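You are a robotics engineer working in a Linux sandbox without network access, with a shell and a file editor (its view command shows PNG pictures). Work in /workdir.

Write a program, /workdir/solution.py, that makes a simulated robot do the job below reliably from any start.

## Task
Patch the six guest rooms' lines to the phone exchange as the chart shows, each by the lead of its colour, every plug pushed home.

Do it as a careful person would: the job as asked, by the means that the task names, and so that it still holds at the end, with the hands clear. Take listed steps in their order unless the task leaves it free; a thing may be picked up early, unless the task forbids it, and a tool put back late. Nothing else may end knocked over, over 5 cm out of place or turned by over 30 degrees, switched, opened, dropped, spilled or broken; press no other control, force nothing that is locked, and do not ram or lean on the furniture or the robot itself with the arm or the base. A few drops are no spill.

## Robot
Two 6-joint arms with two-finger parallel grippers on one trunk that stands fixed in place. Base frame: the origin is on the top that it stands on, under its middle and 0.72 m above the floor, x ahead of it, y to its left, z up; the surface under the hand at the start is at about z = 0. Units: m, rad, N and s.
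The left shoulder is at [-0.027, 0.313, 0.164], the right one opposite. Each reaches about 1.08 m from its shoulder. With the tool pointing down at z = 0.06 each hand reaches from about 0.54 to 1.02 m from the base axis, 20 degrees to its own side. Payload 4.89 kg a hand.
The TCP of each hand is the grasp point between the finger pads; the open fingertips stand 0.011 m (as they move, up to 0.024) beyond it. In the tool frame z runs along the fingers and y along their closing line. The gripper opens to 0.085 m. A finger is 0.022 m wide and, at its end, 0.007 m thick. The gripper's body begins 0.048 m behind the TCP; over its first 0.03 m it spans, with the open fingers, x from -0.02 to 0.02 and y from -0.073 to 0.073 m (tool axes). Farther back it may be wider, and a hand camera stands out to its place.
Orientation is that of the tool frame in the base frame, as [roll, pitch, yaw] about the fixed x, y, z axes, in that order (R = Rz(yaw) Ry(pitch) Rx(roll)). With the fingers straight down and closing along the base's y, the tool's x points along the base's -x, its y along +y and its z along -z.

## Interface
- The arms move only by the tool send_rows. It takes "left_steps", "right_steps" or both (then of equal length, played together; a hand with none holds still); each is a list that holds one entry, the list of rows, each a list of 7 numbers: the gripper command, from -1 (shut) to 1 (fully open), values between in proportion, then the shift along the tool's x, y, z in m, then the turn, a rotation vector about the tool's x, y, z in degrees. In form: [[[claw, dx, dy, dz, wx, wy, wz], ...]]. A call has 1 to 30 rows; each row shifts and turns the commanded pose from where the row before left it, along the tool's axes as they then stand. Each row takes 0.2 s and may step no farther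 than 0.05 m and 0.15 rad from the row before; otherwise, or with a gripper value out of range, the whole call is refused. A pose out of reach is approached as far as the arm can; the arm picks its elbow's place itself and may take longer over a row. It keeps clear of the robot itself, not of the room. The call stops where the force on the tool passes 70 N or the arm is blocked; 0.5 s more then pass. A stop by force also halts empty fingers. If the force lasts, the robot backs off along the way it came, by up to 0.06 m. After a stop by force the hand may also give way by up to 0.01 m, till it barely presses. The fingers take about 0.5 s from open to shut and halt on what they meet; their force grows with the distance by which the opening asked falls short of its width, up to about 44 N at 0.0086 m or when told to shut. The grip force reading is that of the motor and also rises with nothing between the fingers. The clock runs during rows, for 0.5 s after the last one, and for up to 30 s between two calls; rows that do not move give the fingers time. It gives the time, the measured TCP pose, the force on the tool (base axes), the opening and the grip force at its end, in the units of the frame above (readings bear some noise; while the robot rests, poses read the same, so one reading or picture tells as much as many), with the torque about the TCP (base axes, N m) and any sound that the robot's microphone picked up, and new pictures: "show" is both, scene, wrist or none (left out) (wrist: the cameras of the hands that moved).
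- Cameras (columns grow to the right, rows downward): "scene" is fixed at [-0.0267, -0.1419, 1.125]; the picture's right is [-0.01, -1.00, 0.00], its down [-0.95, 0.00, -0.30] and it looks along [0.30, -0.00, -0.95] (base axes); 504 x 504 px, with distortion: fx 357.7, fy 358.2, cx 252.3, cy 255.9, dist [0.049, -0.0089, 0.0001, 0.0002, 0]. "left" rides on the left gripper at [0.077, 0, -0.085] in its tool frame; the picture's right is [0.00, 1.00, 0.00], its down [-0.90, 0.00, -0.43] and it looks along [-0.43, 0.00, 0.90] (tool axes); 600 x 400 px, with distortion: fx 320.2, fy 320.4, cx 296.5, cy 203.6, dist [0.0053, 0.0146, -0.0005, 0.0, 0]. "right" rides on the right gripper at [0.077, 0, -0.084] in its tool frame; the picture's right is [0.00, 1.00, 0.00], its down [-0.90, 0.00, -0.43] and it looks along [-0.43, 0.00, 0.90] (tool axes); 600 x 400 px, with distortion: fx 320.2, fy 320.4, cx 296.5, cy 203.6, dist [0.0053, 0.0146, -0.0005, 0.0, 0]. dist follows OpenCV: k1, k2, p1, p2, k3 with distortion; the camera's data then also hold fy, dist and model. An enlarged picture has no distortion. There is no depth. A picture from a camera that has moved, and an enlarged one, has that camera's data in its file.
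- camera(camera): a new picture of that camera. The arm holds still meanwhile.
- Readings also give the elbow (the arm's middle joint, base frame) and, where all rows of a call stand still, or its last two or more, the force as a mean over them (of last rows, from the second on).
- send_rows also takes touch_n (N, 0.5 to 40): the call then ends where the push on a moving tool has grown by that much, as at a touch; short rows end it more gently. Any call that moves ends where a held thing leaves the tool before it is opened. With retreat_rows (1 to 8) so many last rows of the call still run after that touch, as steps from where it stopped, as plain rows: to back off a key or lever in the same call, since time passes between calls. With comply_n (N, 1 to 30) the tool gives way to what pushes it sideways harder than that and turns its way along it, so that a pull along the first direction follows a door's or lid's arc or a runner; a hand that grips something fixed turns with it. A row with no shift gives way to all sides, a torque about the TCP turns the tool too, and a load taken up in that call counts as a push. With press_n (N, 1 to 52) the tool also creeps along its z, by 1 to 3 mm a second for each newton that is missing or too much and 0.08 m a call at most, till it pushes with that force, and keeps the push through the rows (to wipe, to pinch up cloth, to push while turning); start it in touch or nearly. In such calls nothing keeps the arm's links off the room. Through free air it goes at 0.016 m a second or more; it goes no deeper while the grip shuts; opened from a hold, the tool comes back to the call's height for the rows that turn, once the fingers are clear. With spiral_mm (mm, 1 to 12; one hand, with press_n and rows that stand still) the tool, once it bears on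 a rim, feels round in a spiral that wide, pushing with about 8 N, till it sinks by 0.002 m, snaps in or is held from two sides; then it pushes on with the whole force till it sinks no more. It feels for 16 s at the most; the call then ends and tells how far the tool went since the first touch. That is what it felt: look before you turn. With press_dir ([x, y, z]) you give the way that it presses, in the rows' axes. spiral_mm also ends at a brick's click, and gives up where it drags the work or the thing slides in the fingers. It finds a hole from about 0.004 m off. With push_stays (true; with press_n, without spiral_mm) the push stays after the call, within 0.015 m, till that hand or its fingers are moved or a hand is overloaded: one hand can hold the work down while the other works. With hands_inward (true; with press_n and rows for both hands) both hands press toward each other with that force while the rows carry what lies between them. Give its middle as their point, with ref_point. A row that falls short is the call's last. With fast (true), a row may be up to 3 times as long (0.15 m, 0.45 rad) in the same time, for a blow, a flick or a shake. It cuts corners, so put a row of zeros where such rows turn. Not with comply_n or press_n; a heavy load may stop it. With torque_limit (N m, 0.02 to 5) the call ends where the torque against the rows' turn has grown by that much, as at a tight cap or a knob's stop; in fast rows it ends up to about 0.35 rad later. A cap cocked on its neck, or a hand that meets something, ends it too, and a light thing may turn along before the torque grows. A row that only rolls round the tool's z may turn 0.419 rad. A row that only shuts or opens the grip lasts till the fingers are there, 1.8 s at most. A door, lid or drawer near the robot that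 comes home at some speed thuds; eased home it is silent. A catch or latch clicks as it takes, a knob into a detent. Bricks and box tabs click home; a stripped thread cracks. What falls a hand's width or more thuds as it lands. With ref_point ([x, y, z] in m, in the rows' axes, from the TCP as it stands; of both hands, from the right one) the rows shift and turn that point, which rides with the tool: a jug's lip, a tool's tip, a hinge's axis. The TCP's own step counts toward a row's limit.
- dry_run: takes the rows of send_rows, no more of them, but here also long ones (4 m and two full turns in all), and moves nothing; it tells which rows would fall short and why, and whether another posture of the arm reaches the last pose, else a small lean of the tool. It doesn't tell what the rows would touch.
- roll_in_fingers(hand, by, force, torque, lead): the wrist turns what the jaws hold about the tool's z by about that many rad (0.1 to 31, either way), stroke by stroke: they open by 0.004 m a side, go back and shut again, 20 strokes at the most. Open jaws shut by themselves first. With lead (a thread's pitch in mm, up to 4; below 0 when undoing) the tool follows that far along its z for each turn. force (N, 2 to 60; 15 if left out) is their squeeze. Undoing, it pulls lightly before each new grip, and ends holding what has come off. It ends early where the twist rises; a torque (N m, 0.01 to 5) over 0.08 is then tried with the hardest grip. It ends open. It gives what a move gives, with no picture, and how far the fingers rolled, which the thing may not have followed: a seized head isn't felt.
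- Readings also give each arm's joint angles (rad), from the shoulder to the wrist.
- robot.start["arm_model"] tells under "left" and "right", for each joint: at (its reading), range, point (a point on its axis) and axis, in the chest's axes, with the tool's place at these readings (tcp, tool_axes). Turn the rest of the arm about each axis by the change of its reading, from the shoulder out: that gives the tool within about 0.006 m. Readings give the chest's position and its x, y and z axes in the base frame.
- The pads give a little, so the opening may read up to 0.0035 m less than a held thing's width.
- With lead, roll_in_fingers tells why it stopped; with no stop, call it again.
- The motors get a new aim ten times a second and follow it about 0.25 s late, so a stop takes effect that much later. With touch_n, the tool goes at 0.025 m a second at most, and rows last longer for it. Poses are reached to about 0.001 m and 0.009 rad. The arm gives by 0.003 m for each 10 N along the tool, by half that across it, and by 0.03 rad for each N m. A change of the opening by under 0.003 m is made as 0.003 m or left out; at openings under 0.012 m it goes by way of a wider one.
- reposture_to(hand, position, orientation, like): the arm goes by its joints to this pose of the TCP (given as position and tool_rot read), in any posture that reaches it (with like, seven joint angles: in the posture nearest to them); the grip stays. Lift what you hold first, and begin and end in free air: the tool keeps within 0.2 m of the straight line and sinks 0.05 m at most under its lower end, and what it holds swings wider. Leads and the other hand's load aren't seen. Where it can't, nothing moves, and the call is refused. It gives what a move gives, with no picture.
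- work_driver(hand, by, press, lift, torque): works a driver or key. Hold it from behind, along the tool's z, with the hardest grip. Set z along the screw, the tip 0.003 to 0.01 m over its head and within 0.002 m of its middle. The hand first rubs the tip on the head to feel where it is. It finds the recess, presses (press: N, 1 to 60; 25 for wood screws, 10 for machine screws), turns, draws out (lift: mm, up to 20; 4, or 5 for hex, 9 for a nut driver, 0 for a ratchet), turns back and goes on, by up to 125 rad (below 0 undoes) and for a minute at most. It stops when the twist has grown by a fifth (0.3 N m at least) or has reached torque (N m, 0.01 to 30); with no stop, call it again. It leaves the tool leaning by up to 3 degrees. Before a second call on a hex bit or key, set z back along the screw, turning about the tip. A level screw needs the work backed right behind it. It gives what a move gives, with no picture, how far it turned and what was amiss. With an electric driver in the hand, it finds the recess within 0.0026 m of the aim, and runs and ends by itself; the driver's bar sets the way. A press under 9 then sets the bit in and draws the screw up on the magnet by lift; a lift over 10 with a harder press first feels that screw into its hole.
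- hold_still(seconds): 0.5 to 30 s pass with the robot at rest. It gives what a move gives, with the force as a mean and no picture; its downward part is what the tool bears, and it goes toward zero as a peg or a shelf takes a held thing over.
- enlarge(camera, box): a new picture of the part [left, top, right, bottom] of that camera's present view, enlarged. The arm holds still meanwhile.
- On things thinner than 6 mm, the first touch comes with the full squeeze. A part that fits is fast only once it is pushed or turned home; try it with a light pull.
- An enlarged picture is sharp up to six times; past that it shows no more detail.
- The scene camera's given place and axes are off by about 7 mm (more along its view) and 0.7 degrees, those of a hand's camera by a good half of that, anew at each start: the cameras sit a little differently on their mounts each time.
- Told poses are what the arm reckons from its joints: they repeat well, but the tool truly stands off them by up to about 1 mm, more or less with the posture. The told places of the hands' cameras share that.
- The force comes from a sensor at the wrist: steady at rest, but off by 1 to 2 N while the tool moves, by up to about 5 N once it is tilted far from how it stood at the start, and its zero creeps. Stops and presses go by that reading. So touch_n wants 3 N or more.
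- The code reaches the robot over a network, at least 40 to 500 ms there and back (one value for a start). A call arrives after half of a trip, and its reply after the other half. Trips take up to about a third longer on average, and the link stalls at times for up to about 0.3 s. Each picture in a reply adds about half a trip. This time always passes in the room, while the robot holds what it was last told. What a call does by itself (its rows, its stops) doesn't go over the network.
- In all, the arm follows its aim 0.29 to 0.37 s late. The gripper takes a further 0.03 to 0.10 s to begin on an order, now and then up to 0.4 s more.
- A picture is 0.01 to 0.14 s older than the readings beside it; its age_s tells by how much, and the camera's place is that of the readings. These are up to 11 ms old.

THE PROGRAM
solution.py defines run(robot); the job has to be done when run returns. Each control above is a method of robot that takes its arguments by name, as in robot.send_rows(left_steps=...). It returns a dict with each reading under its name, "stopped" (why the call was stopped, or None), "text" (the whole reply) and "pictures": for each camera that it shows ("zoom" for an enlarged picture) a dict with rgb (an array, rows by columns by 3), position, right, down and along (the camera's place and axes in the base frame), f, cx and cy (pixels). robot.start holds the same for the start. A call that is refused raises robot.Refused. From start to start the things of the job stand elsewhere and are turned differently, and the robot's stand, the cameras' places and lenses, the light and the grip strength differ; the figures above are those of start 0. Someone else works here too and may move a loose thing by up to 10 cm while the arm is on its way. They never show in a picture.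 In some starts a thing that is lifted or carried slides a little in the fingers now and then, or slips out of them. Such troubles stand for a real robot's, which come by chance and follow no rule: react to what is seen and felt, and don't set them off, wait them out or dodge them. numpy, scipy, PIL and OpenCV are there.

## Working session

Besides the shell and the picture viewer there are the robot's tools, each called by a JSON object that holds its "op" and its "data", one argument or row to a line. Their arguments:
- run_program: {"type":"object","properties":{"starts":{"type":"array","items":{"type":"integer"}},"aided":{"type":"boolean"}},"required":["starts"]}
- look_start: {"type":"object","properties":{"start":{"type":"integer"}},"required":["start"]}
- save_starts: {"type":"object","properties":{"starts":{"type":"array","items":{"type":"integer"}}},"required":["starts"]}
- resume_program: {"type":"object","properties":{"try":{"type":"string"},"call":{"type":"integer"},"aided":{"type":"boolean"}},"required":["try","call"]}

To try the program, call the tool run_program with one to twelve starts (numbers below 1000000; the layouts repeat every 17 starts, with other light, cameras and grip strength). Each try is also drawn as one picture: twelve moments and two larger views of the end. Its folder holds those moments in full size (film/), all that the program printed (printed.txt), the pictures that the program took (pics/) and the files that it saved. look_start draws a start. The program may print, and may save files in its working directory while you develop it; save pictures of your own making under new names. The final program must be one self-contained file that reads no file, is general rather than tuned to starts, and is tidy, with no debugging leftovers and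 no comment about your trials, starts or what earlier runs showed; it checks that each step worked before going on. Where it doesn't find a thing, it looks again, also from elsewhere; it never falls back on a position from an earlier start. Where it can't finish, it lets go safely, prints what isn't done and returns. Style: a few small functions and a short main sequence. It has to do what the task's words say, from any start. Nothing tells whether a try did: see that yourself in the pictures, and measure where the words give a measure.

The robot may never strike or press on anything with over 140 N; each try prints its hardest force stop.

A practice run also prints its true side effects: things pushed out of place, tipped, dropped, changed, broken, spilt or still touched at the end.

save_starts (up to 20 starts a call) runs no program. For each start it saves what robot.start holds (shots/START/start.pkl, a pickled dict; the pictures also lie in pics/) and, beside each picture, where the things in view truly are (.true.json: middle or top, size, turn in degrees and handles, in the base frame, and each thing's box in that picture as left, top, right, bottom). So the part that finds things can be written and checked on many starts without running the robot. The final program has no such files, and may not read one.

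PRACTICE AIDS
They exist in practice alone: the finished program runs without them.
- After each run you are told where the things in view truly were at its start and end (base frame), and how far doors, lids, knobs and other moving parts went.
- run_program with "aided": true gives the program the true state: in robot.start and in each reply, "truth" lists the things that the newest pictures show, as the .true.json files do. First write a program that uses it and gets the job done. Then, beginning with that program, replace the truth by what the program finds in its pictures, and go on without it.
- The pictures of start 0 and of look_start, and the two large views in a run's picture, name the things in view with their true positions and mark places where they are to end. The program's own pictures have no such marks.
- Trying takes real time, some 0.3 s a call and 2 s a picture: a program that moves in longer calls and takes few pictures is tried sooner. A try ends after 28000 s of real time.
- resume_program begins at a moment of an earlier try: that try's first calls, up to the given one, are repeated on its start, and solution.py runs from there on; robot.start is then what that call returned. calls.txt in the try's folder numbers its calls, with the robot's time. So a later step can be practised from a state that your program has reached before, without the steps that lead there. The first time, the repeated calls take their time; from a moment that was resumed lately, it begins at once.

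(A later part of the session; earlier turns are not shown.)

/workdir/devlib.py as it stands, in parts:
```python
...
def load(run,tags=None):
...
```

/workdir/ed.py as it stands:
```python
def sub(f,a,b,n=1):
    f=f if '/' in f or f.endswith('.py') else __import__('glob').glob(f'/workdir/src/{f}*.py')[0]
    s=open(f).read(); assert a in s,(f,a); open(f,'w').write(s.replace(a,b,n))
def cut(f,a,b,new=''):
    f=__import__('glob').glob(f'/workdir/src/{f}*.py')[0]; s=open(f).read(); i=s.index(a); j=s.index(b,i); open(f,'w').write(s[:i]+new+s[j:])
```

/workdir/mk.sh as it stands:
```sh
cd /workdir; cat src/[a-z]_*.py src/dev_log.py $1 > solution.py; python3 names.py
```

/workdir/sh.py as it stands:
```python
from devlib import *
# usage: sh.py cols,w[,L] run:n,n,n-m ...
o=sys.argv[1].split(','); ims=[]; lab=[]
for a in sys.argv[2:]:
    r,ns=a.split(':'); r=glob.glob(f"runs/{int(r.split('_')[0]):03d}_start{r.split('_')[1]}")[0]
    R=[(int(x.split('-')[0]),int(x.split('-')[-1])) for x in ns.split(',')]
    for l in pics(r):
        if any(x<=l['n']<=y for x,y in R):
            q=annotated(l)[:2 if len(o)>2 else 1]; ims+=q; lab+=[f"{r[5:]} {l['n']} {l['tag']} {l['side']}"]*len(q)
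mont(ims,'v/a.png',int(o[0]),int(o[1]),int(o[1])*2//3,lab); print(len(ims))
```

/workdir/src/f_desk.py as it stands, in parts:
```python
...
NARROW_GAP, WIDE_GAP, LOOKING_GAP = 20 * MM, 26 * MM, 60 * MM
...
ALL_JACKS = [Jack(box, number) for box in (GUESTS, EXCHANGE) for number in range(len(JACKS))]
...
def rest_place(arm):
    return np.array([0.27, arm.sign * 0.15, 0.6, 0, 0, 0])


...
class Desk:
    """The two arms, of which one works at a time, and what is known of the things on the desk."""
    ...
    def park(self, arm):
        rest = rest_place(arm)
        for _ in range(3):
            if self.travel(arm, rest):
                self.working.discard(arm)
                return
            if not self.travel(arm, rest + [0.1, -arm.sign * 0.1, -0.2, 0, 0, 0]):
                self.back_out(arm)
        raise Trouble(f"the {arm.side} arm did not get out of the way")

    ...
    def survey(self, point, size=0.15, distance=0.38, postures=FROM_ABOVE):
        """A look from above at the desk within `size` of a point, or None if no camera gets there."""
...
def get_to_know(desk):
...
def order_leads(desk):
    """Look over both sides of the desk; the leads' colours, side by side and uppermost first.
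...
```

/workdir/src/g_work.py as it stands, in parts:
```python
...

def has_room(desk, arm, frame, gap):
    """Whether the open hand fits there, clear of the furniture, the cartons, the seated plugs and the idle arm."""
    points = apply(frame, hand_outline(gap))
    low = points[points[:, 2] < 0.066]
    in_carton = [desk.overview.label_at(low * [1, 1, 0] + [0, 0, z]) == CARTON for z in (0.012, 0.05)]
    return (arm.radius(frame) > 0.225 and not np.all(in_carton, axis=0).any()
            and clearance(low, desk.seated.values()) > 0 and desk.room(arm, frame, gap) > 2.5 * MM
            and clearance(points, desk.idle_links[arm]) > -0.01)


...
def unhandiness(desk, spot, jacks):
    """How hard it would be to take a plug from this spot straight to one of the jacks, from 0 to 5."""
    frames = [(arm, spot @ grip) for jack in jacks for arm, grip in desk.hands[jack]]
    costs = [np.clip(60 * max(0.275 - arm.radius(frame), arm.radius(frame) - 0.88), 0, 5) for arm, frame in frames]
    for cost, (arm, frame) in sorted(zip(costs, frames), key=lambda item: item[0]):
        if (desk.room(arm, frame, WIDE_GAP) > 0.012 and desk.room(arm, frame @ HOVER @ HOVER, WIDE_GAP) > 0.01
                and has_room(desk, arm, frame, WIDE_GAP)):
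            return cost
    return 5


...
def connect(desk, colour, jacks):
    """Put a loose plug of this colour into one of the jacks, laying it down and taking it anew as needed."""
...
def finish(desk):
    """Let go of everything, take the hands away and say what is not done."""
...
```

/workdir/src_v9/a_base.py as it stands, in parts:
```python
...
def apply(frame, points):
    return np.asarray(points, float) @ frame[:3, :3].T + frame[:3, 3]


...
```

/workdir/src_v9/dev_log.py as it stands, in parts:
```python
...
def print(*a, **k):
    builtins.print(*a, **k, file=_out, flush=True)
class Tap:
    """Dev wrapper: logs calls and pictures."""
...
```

```bash
cd /workdir && PYTHONPATH=. python3 - <<'E'
from ed import *
sub('f_desk','[0.27, arm.sign * 0.15, 0.6, 0, 0, 0]','[0.09, arm.sign * 0.15, 0.63, 0, 0, 0]')
sub('f_desk','rest + [0.1, -arm.sign * 0.1, -0.2, 0, 0, 0]','rest + [0.25, -arm.sign * 0.1, -0.22, 0, 0, 0]')
sub('g_work','def has_room(desk, arm, frame, gap):','def has_room(desk, arm, frame, gap, from_idle_arm=-0.01):')
sub('g_work','desk.idle_links[arm]) > -0.01)','desk.idle_links[arm]) > from_idle_arm)')
sub('g_work','and has_room(desk, arm, frame, WIDE_GAP)):','and has_room(desk, arm, frame, WIDE_GAP, from_idle_arm=0.025)):')
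E
python3 rs.py 027_start79 648 '
desk.seated.clear()
for j in (Jack(0,5),Jack(1,3),Jack(0,3),Jack(1,2),Jack(1,0)): desk.seat(j)
desk.last_seen[YELLOW] = np.array([0.27, 0.33, 0.007])
connect(desk, YELLOW, [Jack(0,1)])
'
```

```text
[False, True, False, True, False, True, False, False, False, True, False, False]
```

{"op": "resume_program", "data": {
  "try": "027_start79",
  "call": 648
}}

```text
start 79: the program ran to its end; ended at 1224 s after 651 calls; force stops 0; side effects: none; picture: runs/030_start79/film.png
truly, at the start (base frame, m): red patch lead middle [0.253, -0.238, 0.003]; red phone plug middle [0.374, -0.211, 0.007], turned -81.0 degrees; red phone plug middle [0.379, -0.245, 0.007], turned -81.0 degrees; yellow patch lead middle [0.281, 0.539, 0.003]; yellow phone plug middle [0.403, 0.569, 0.007], turned -84.0 degrees; yellow phone plug middle [0.407, 0.535, 0.007], turned -84.0 degrees; green patch lead middle [0.042, -0.121, 0.003]; green phone plug middle [0.167, -0.107, 0.007], turned -91.0 degrees; green phone plug middle [0.166, -0.141, 0.007], turned -91.0 degrees; blue patch lead middle [0.311, 0.488, 0.004]; blue phone plug middle [0.438, 0.5, 0.007], turned -88.0 degrees; blue phone plug middle [0.433, 0.466, 0.007], turned -90.0 degrees; white patch lead middle [0.16, -0.286, 0.003]; white phone plug middle [0.284, -0.264, 0.007], turned -87.0 degrees; white phone plug middle [0.285, -0.298, 0.007], turned -87.0 degrees; purple patch lead middle [0.287, 0.425, 0.003]
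truly, at the end (base frame, m): red patch lead middle [0.253, -0.238, 0.003]; yellow patch lead middle [0.071, 0.154, 0.014]; yellow phone plug middle [0.119, 0.221, 0.008], turned -88.0 degrees; yellow phone plug middle [0.194, 0.123, 0.03], turned -89.0 degrees; green patch lead middle [0.042, -0.121, 0.003]; green phone plug middle [0.167, -0.107, 0.007], turned -91.0 degrees; green phone plug middle [0.166, -0.141, 0.007], turned -91.0 degrees; blue patch lead middle [0.099, 0.178, 0.027]; blue phone plug middle [0.194, 0.249, 0.03], turned -91.0 degrees; blue phone plug middle [0.194, 0.051, 0.03], turned -90.0 degrees; white patch lead middle [0.16, -0.286, 0.003]; white phone plug middle [0.284, -0.264, 0.007], turned -87.0 degrees; purple patch lead middle [0.095, 0.09, 0.012]; purple phone plug middle [0.194, 0.015, 0.03], turned -91.0 degrees; purple phone plug middle [0.194, 0.176, 0.03], turned -88.0 degrees; patch chart middle [0.469, 0.078, 0.133], turned -98.0 degrees
```

```bash
cd /workdir && grep -v "^    push" runs/030_start79/out.txt | cut -c1-160 | sed 's/  */ /g'
```

```text
yellow -> room 112 call 651 t 556.2
Trying the yellow lead again: no hand fits around the lead.
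yellow -> room 112 call 670 t 585.5
 grasp right cord score 0.00 [-151. 72. 3.] [134. 0. 0.] 0.018000000000000002 
 took 0.0029 33.7
 !! 726 ["stopped in row 18 (right hand): the force on the tool changed by as much as was asked; the commanded pose now lies on the row's line, as far along a
 !! 732 ["stopped in row 14 (right hand): the force on the tool changed by as much as was asked; the commanded pose now lies on the row's line, as far along a
Trying the yellow lead again: the lead did not come up in the fingers.
yellow -> room 112 call 735 t 653.2
 grasp right cord score 0.88 [-81. 139. 6.] [ 43. -12. 0.] 0.018000000000000002 
 took 0.0032 33.4
 lay 7.5 0 [-98. -83. 7.] -67 
yellow -> room 112 call 886 t 736.0
 grasp right direct score 0.65 [-70. 22. 7.] [-120. 0. 0.] 0.026000000000000002 
 !! 909 ["stopped in row 21 (right hand): the force on the tool changed by as much as was asked; the commanded pose now lies on the row's line, as far along a
Trying the yellow lead again: something is in the way of the fingers.
yellow -> room 112 call 910 t 792.3
 grasp left cord score 0.00 [-93. 6. 3.] [-24. 0. 0.] 0.018000000000000002 
 !! 940 ["stopped in row 21 (left hand): the force on the tool changed by as much as was asked; the commanded pose now lies on the row's line, as far along as
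Trying the yellow lead again: something is in the way of the fingers.
yellow -> room 112 call 941 t 840.2
 grasp left cord score 0.00 [-126. -4. 3.] [-49. 0. 0.] 0.018000000000000002 
 !! 956 ["stopped in row 21 (left hand): the force on the tool changed by as much as was asked; the commanded pose now lies on the row's line, as far along as
 took 0.002 34.0
 lay 3.8 0 [-100. -34. 7.] -49 
yellow -> room 112 call 963 t 894.3
 grasp right cord score 0.62 [-73. 7. 6.] [ 71. -12. 0.] 0.018000000000000002 
 took 0.0035 33.6
 !! 982 ["stopped in row 7 (right hand): the force on the tool changed by as much as was asked; the commanded pose now lies on the row's line, as far along as
 !! 985 ["stopped in row 4 (right hand): the force on the tool changed by as much as was asked; the commanded pose now lies on the row's line, as far along as
Trying the yellow lead again: the lead did not come up in the fingers.
yellow -> room 112 call 989 t 946.1
 grasp left cord score 0.76 [-144. 15. 3.] [-40. 0. 0.] 0.018000000000000002 
 !! 1000 ["stopped in row 21 (left hand): the force on the tool changed by as much as was asked; the commanded pose now lies on the row's line, as far along a
 took 0.002 33.2
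 lay 2.8 0 [-98. -23. 7.] -40 
yellow -> room 112 call 1007 t 989.0
 grasp right cord score 0.00 [-159. 22. 3.] [-39. 0. 0.] 0.018000000000000002 
 took 0.002 34.5
 lay 2.3 0 [-100. 53. 7.] -9 
yellow -> room 112 call 1031 t 1041.4
 grasp right cord score 0.67 [-57. 74. 3.] [79. 0. 0.] 0.018000000000000002 
 took 0.0075 34.2
 !! 1052 ["stopped in row 15 (right hand): the force on the tool changed by as much as was asked; the commanded pose now lies on the row's line, as far along 
Trying the yellow lead again: the lead caught or slipped on the way.
yellow -> room 112 call 1057 t 1097.0
 grasp right cord score 0.76 [-56. 60. 3.] [77. 0. 0.] 0.018000000000000002 
 took 0.0023 33.9
 lay 2.4 0 [-102. 43. 7.] 97 
yellow -> room 112 call 1080 t 1150.5
 grasp right direct score 0.89 [-89. 38. 7.] [88. 15. -0.] 0.026000000000000002 
 took 0.0139 33.5
Trying the yellow lead again: no free spot is in reach.
```

```bash
cd /workdir && python3 sh.py 5,390 30_79:670-1200
```

```text
37
```

View /workdir/v/a.png

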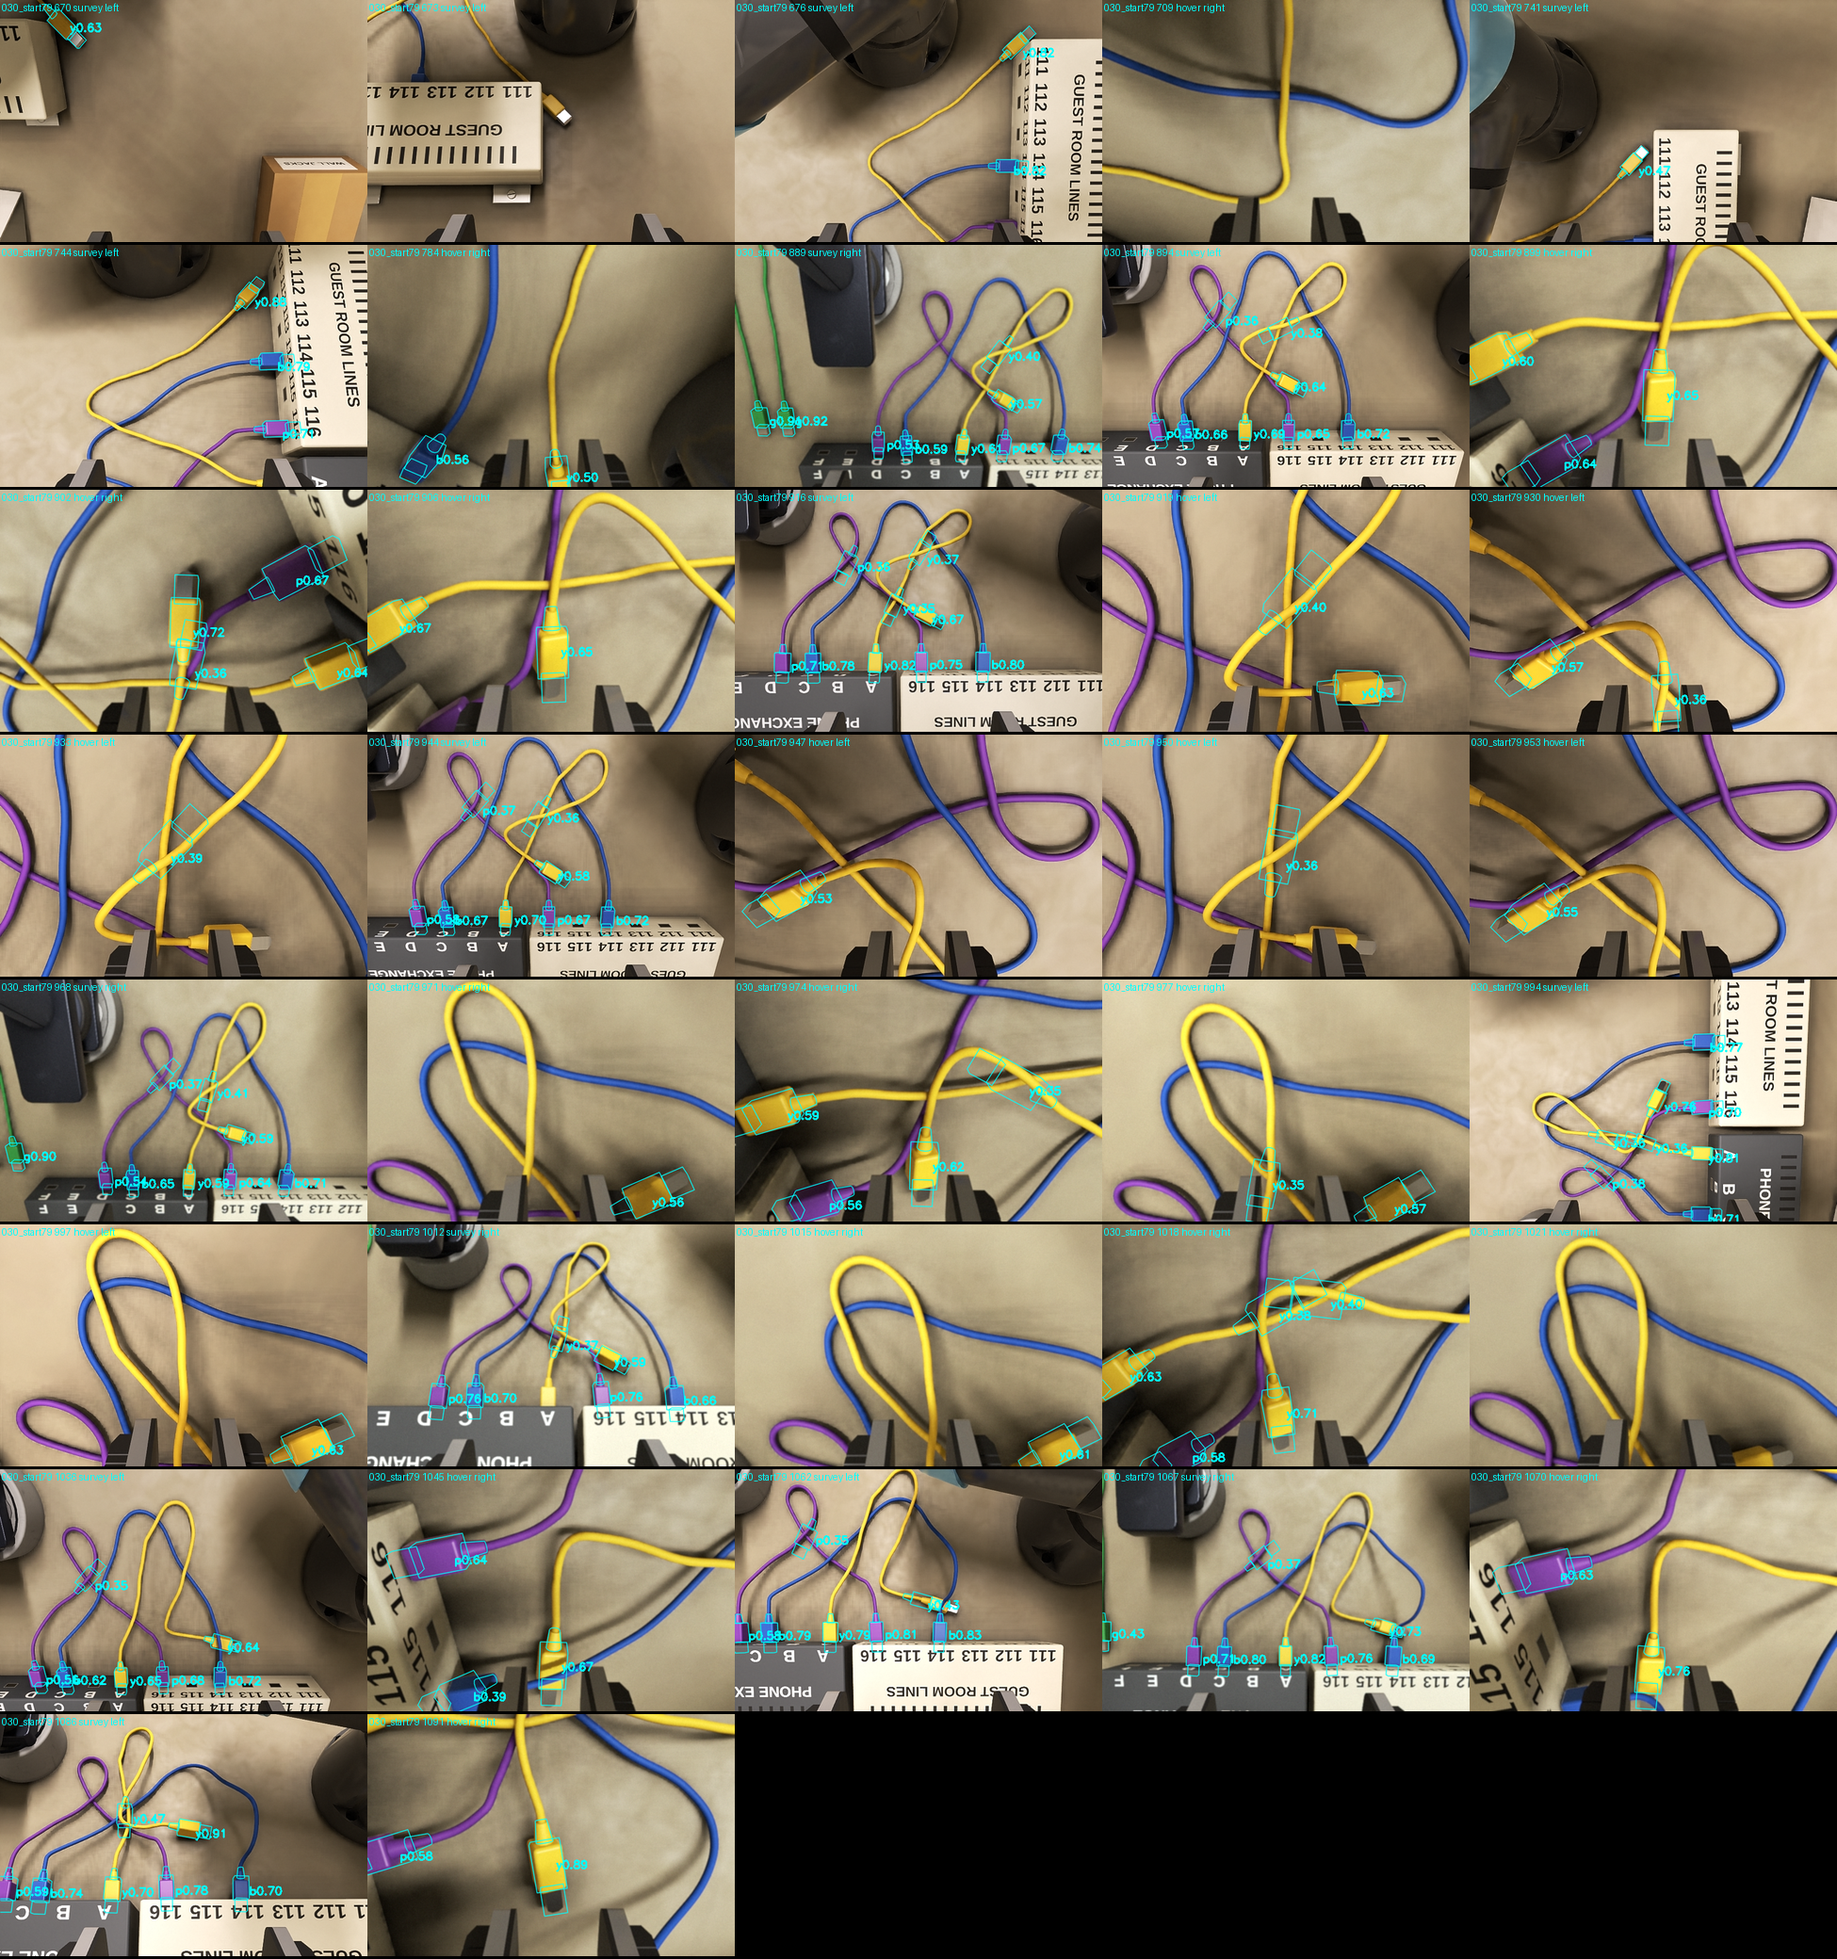

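```bash
cd /workdir && grep -c "OTHER JACK" runs/0{18,19,20,21,22,23,24,27}_start*/out.txt 2>/dev/null| grep -v ":0"; for d in $(ls -d runs/*_start{11,28,45,62,113} 2>/dev/null | sort); do r=${d:5:3}; s=${d#*start}; python3 lg.py $((10#$r))_$s -a 2>/dev/null | grep -E "^(==|blue|yellow|purple)" | sed 's/0.0180*2/.018/; s/0.0260*2/.026/; s/held[^|]*|//g' | cut -c1-170 | head -16; done
```

```text
runs/023_start45/out.txt:2
runs/024_start62/out.txt:2
runs/027_start79/out.txt:2
== runs/008_start113
== runs/009_start11
== runs/010_start11
== runs/011_start11
blue>114@100 | left 0.0 0.87 [0.4339 0.5005 0.007 0 0 0 ] 0.03 err [-0 0.6 0 -2 ] | !! 109 touch | took False 0.0304 0.1 | TROUBLE blue lead to 114: the fingers did not s
blue>114@111 | left 0.0 0.87 [0.4291 0.4668 0.007 0 0 0 ] 0.03 err [0.1 0.8 0 -0 ] | !! 120 touch | took False 0.0304 0.3 | TROUBLE blue lead to 114: the fingers did not 
blue>C@122 | left 1.0 0.87 [0.4338 0.5006 0.007 0 0 0 ] 0.03 err [-0.2 0.7 0 -2 ] | took True 0.0152 32.0
yellow>112@144 | left 0.37 0.9 [0.3983 0.5688 0.007 6 0 0 ] 0.019 err [-0.7 0.3 0 0 ] | took True 0.0148 32.0 | !! 184 touch | took False 0.03 0.0 | TROUBLE yellow lead t
yellow>112@186 | left 0.0 0.87 [0.328 0.4916 0.007 30 0 0 ] 0.03 err [-0.2 0.8 0 -0 ] | took True 0.0148 32.1 | !! 229 touch | took False 0.0304 0.0 | TROUBLE yellow lead
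yellow>A@231 | TROUBLE yellow lead to A: no loose plug was found
yellow>A@264 | TROUBLE yellow lead to A: no loose plug was found
purple>116@510 | left 0.2 0.87 [0.4065 0.4173 0.007 -2 0 0 ] 0.024 | took True 0.0148 31.9
purple>D@565 | left 0.0 0.88 [0.3757 0.3718 0.007 -9 0 0 ] 0.03 | took True 0.0152 32.0
blue>114@735 | TROUBLE blue lead to 114: the plug is no longer there
blue>114@741 | TROUBLE blue lead to 114: the plug is no longer there
yellow>112@747 | left 3.14 0.81 [0.1474 0.2317 0.007 -90 12 0 ] 0.03 err [-0.7 0.4 0 -0 ] | took True 0.0148 30.8 | !! 778 the force on the tool passed its limit at 237 N
yellow>112@780 | TROUBLE yellow lead to 112: the plug is no longer there
yellow>A@789 | TROUBLE yellow lead to A: the plug is no longer there
yellow>A@798 | TROUBLE yellow lead to A: the plug is no longer there
== runs/015_start11
blue>114@987 | left relay 0.87 [218 322 7] [0 0 0] 0.02 true [-0.5 -0.9 -0 ] 90 | took 0.0152 32.1 | lay 0.2 0 [120 330 7] -6
blue>114@1003 | right direct 0.82 [120 330 7] [-4 0 10] 0.02 true [-0.9 -0.4 -0 ] 90 | took 0.0156 32.5 |  in at 0.0 0.0
blue>C@1033 | left direct 0.86 [136 348 7] [36 0 0] .026 true [-0.1 -0.1 -0 ] 89 | took 0.0148 31.6 |  in at 0.0 0.0
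yellow>112@1063 | left relay 0.89 [190 390 7] [6 0 0] 0.02 true [-0 -0.7 -0 ] 90 | took 0.0148 31.9 | lay 3.5 0 [-100 -240 7] -40
yellow>112@1083 | right direct 0.89 [-104 -236 9] [-48 15 -10] 0.02 true [-1.1 0.5 1 ] 85 | took 0.0152 31.7 |  in at 0.0 0.0
yellow>A@1109 | right direct 0.82 [-60 148 7] [-26 15 -0] .026 true [-0.3 -1.2 -0 ] 90 | !! 1130 touch | T: something is in the way of the fingers.
yellow>A@1131 | T: no hand fits around the lead.
yellow>A@1149 | right direct 0.72 [-52 149 7] [152 0 0] .026 true [0.4 0.5 -0 ] 90 | !! 1171 touch | T: something is in the way of the fingers.
yellow>A@1172 | T: no hand fits around the lead.
yellow>A@1189 | T: no hand fits around the lead.
yellow>A@1204 | T: no hand fits around the lead.
yellow>A@1219 | T: no hand fits around the lead.
purple>116@1234 | left cord 0.90 [122 245 3] [-4 0 0] .018 | !! 1240 touch | T: something is in the way of the fingers.
purple>116@1241 | left cord 0.90 [135 262 3] [2 0 0] .018 | took 0.0072 30.8 | !! 1251 ["left hand out of reach, approached as far as the arm can: row 10 (row 10: the arm
purple>116@1254 | !! 1337 the arm was blocked (upper arm on the other arm); the commanded pose is now the measured one'] | right direct 0.86 [148 247 7] [-11 0 0] .026 | 
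== runs/016_start11
blue>114@342 | left relay 0.87 [218 322 7] [0 0 0] 0.02 true [-0.4 -1.1 -0 ] 90 | took 0.0148 31.5 | lay 0.2 0 [120 330 7] -6
blue>114@358 | right direct 0.82 [121 330 7] [-4 0 10] 0.02 true [-1.3 0.4 -0 ] 90 | took 0.0156 31.4 |  in at 0.0 0.0
blue>C@388 | left direct 0.85 [135 346 7] [36 0 0] .026 true [0 -1 -0] 90 | took 0.0152 31.8 |  in at 0.0 0.0
yellow>112@418 | left relay 0.88 [190 390 7] [6 0 0] 0.02 true [0.7 -0.8 -0 ] 90 | took 0.0148 31.8 | lay 1.8 0 [100 300 7] -30
yellow>112@435 | left relay 0.77 [101 300 7] [-21 0 0] .026 true [0.7 -0.6 -0 ] 90 | took 0.0152 32.3 | lay 2.0 -20 [40 300 7] -20
yellow>112@462 | right direct 0.73 [35 299 7] [-23 15 0] .026 true [-0.3 0.4 -0 ] 89 | took 0.0152 31.7 |  in at 0.0 0.0
yellow>A@496 | left direct 0.88 [145 374 7] [21 0 0] .026 true [-0.9 -0.4 -0 ] 90 | took 0.0148 32.2 |  in at 0.0 0.0
purple>116@533 | left direct 0.88 [191 241 7] [-13 0 0] 0.02 | took 0.0148 31.6 |  in at 0.0 0.0
purple>D@559 | left direct 0.88 [152 255 7] [6 0 0] .026 | took 0.0148 31.7 |  in at 0.0 0.0
== runs/018_start11
blue>114@334 | left relay 0.86 [218 322 7] [0 0 0] 0.02 true [-0.3 -0.7 -0 ] 90 | took 0.0148 32.1 | lay 0.2 0 [120 330 7] -6 | !! 349 touch 
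blue>114@351 | left cord 0.81 [83 330 6] [-0 12 -0] .018 true [-0.5 0.5 -0 ] 90 | took 0.0029 31.3 | lay 0.9 0 [40 420 7] 18
blue>114@372 | right direct 0.81 [78 342 7] [-9 0 10] 0.02 true [-1.1 0.7 -0 ] 90 | took 0.0156 31.8 |  in at 0.0 0.0
blue>C@402 | left direct 0.85 [35 340 7] [-101 -15 0] .026 true [7.1 -1.1 5 ] 68 | took 0.0152 31.9 | draw -0.16 0.36 0.29 |  in at 0.0 -1.7
yellow>112@454 | left relay 0.88 [190 389 7] [6 0 0] 0.02 true [0.1 -0.5 -0 ] 90 | took 0.0148 31.4 | lay 2.0 0 [100 300 7] -30
yellow>112@472 | left relay 0.73 [99 300 7] [-21 0 0] .026 true [0.2 -0.5 -0 ] 90 | took 0.0148 32.1 | lay 2.2 -20 [40 300 7] -31
yellow>112@496 | right direct 0.81 [35 302 7] [-30 15 0] .026 true [-1 -0.4 -0 ] 89 | took 0.0148 31.6 |  in at 0.0 0.0
yellow>A@530 | left direct 0.93 [119 429 7] [39 0 0] .026 true [-0.4 -0.5 -0 ] 90 | took 0.0148 31.6 | draw -0.16 0.36 0.29 |  in at 0.0 0.0
purple>116@564 | left direct 0.90 [192 240 7] [-13 0 0] 0.02 | took 0.0152 32.1 |  in at 0.0 0.0
purple>D@588 | left direct 0.93 [99 258 7] [11 7 0] .026 | took 0.0152 31.2 | !! 601 touch | T: the lead caught or slipped on the way.
purple>D@606 | left direct 0.89 [101 258 7] [11 15 0] .026 | took 0.0148 31.9 | draw -0.11 0.36 0.34 |  in at 0.0 0.0
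== runs/021_start11
blue>114@334 | left relay 0.87 [218 321 7] [0 0 0] 0.02 true [-0.4 -0.5 -0 ] 90 | took 0.0148 32.1 | lay 1.0 0 [100 330 7] 2 | !! 349 touch 
blue>114@351 | right direct 0.79 [98 326 7] [2 0 10] 0.02 true [-0.6 -0.3 -0 ] 89 | !! 394 touch | T: something is in the way of the fingers.
blue>114@395 | right direct 0.79 [95 325 8] [3 7 10] 0.02 true [-0.4 0 -0 ] 89 | !! 456 touch | T: something is in the way of the fingers.
blue>114@457 | left cord 0.78 [72 324 6] [1 12 0] .018 true [-0.7 -0.1 -0 ] 89 | took 0.006 29.6 | lay 1.5 0 [20 420 7] 23
blue>114@489 | left relay 0.86 [117 350 7] [-2 0 0] .026 true [-0.1 -0.7 -0 ] 90 | took 0.0148 31.9 | lay 2.5 0 [-140 -0 7] -45
blue>114@510 | !! 512 heard: thud | right direct 0.87 [-156 -3 7] [-79 15 0] .026 true [-1.8 -0.3 1 ] 90 | took 0.014 32.0 | T: the plug lies on its side.
blue>114@540 | T: no hand fits around the lead.
blue>114@624 | right cord 0.73 [-24 262 6] [131 -12 -0] .018 true [-2.5 0.4 4 ] 79 | took 0.0072 32.0 | lay 2.2 0 [-80 -60 7] -45
blue>114@756 | right direct 0.91 [-103 -71 7] [-71 0 0] .026 true [-2.1 -0.9 2 ] 100 | took 0.0152 31.6 |  in at 0.0 0.0
blue>C@794 | left direct 0.74 [-179 -20 7] [-92 0 0] .026 true [-2.4 0.3 3 ] 90 | took 0.0204 31.4 | T: the lead did not come up in the fingers.
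blue>C@816 | left direct 0.73 [-179 -16 7] [-94 7 0] .026 true [-2 1.1 3 ] 90 | took 0.0208 31.9 | T: the lead did not come up in the fingers.
blue>C@840 | left cord 0.72 [-180 2 3] [-88 0 0] .018 true [-3.2 -0.1 3 ] 90 | took 0.0081 32.1 | lay 0.8 0 [-120 -0 7] -22
blue>C@890 | right direct 0.84 [-126 -8 7] [-41 0 0] .026 true [-2.9 -0.9 3 ] 90 | took 0.014 32.0 | T: the plug lies on its side.
blue>C@905 | left boot 0.86 [-141 8 8] [-45 0 20] 0.016 true [-1.9 -0.6 3 ] 90 | took 0.0081 31.5 | !! 931 touch | T: the lead caught or slipped on the way | !! 934 touch
blue>C@936 | left direct 0.86 [-185 22 7] [-6 0 0] .026 true [-1.4 0.4 1 ] 90 | took 0.014 31.7 | T: the plug lies on its side.
== runs/023_start45
blue>114@335 | FORCED RELAY | left relay 0.90 [231 319 7] [0 0 0] 0.02 true [-0.1 -0.6 -0 ] 90 | took 0.0149 32.4 | lay 0.5 0 [328 284 7] -10
blue>114@351 | left direct 0.89 [327 284 7] [-4 0 0] .026 true [0.1 0.5 1 ] 85 | took 0.0151 32.4 |  in at 0.0 0.0 | OTHER JACK
blue>114@375 | FORCED ROLL | right cord 0.00 [-60 135 3] [53 0 0] .018 true [0.2 -0.5 3 ] 91 | took 0.0029 32.9 | lay 4.6 20 [-57 106 7] 43
blue>114@567 | right cord 0.74 [-44 133 3] [47 0 0] .018 true [-0.1 -0.2 -0 ] 90 | took 0.0031 32.8 | lay 3.6 20 [-69 106 7] 47
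blue>114@612 | right direct 0.85 [-73 102 7] [43 7 0] .026 true [-0.2 -0.4 -0 ] 90 | took 0.0151 32.5 |  in at 0.0 0.0
yellow>112@653 | left direct 0.89 [201 387 7] [6 0 0] 0.02 true [1 -0.1 -0 ] 90 | took 0.0149 32.6 |  in at 0.0 0.0 | OTHER JACK
yellow>112@680 | FORCED ROLL | right relay 0.75 [36 286 7] [53 0 0] .026 true [-0.8 -1.5 2 ] 90 | took 0.0151 32.9 | lay 6.6 20 [7 325 7] 73
yellow>112@700 | right relay 0.91 [5 321 8] [69 -12 10] 0.02 true [-0.1 -0.4 -0 ] 90 | took 0.0156 33.3 | lay 8.2 0 [85 318 7] 41
yellow>112@814 | right direct 0.78 [81 312 7] [-135 0 -10] 0.02 true [0.7 0.3 -0 ] 89 | took 0.0149 32.9 |  in at 0.0 0.0
purple>116@852 | left direct 0.89 [199 237 7] [-2 0 0] 0.02 | took 0.0149 32.8 |  in at 0.0 0.0
purple>D@880 | FORCED ROLL | left relay 0.93 [109 252 7] [4 12 0] .026 | took 0.0149 32.4 | lay 1.6 0 [92 312 7] 34
purple>D@896 | left direct 0.93 [87 305 7] [43 7 0] .026 | took 0.0151 32.7 | draw -0.11 0.36 0.33 |  in at 0.0 0.0
== runs/024_start62
blue>114@339 | left direct 0.87 [221 317 7] [0 0 0] 0.02 | took 0.0152 22.9 |  in at 0.0 0.0 | OTHER JACK
blue>114@363 | right cord 0.00 [-66 131 3] [52 0 0] .018 | took 0.0036 22.3 | T: no free spot is in reach.
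blue>114@666 | right cord 0.00 [-76 119 6] [41 12 0] .018 | took 0.0032 22.8 | lay 5.7 20 [-114 32 7] 21
blue>114@883 | right direct 0.86 [-47 97 7] [39 0 0] 0.02 | took 0.0149 23.2 |  in at 0.0 0.0
yellow>112@914 | left direct 0.87 [194 384 7] [6 0 0] 0.02 | took 0.0149 22.5 |  in at 0.0 0.0 | OTHER JACK
yellow>112@940 | right direct 0.80 [34 282 7] [-129 0 0] .026 | took 0.0152 23.1 |   in at 0.0 0.0
purple>116@979 | left direct 0.90 [193 235 7] [-4 0 0] 0.02 | took 0.0152 22.9 |  in at 0.0 0.0
purple>D@1007 | left relay 0.94 [108 248 7] [6 12 0] .026 | took 0.0149 23.1 | lay 1.5 0 [89 308 7] 36
purple>D@1023 | left direct 0.94 [84 301 7] [41 7 -0] .026 | took 0.0152 22.6 |  draw -0.11 0.36 0.34 |  in at 0.0 0.0
```

```bash
cd /workdir && cat > v/x.txt <<'E'

def run(robot):
    robot = Tap(robot); desk = Desk(robot); robot.desk = desk
    mode = int(robot.start['pictures']['scene']['f'] * 1000) % 3 > 0
    print('MODE', 'A' if mode else 'B')
    global CAP
    CAP = 420
    get_to_know(desk)
    order = order_leads(desk)
    for colour in order[:3]:
        jacks = [jack for jack in ALL_JACKS if desk.wanted[jack] == colour and desk.hands[jack]]
        while (empty := [jack for jack in jacks if jack not in desk.seated]) and connect(desk, colour, empty[:1] if mode else empty):
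            pass
    desk.survey(apply(desk.middle, (-0.06, 0, 0)), 0.17)
    finish(desk)
    print('LEFT', len(desk.seated), 'A' if mode else 'B', robot.n, robot.state['time'])
E
sh mk.sh v/x.txt; python3 -c "
import pickle
print([pickle.load(open(f'shots/{s}/start.pkl','rb'))['pictures']['scene']['f'] for s in range(17)])"
```

```text
[357.7, 441.9, 588.8, 460.1, 514.6, 602.3, 513.1, 483.5, 450.0, 181.7, 591.9, 425.2, 418.6, 534.8, 600.1, 205.7, 344.9]
```

```bash
cd /workdir && sed -i "s/int(robot.start\['pictures'\]\['scene'\]\['f'\] \* 1000) % 3 > 0/round(robot.start['pictures']['scene']['f'] * 10) % 5 > 1/" v/x.txt && sh mk.sh v/x.txt && tail -16 solution.py | head -5
```

```text
def run(robot):
    robot = Tap(robot); desk = Desk(robot); robot.desk = desk
    mode = round(robot.start['pictures']['scene']['f'] * 10) % 5 > 1
    print('MODE', 'A' if mode else 'B')
```

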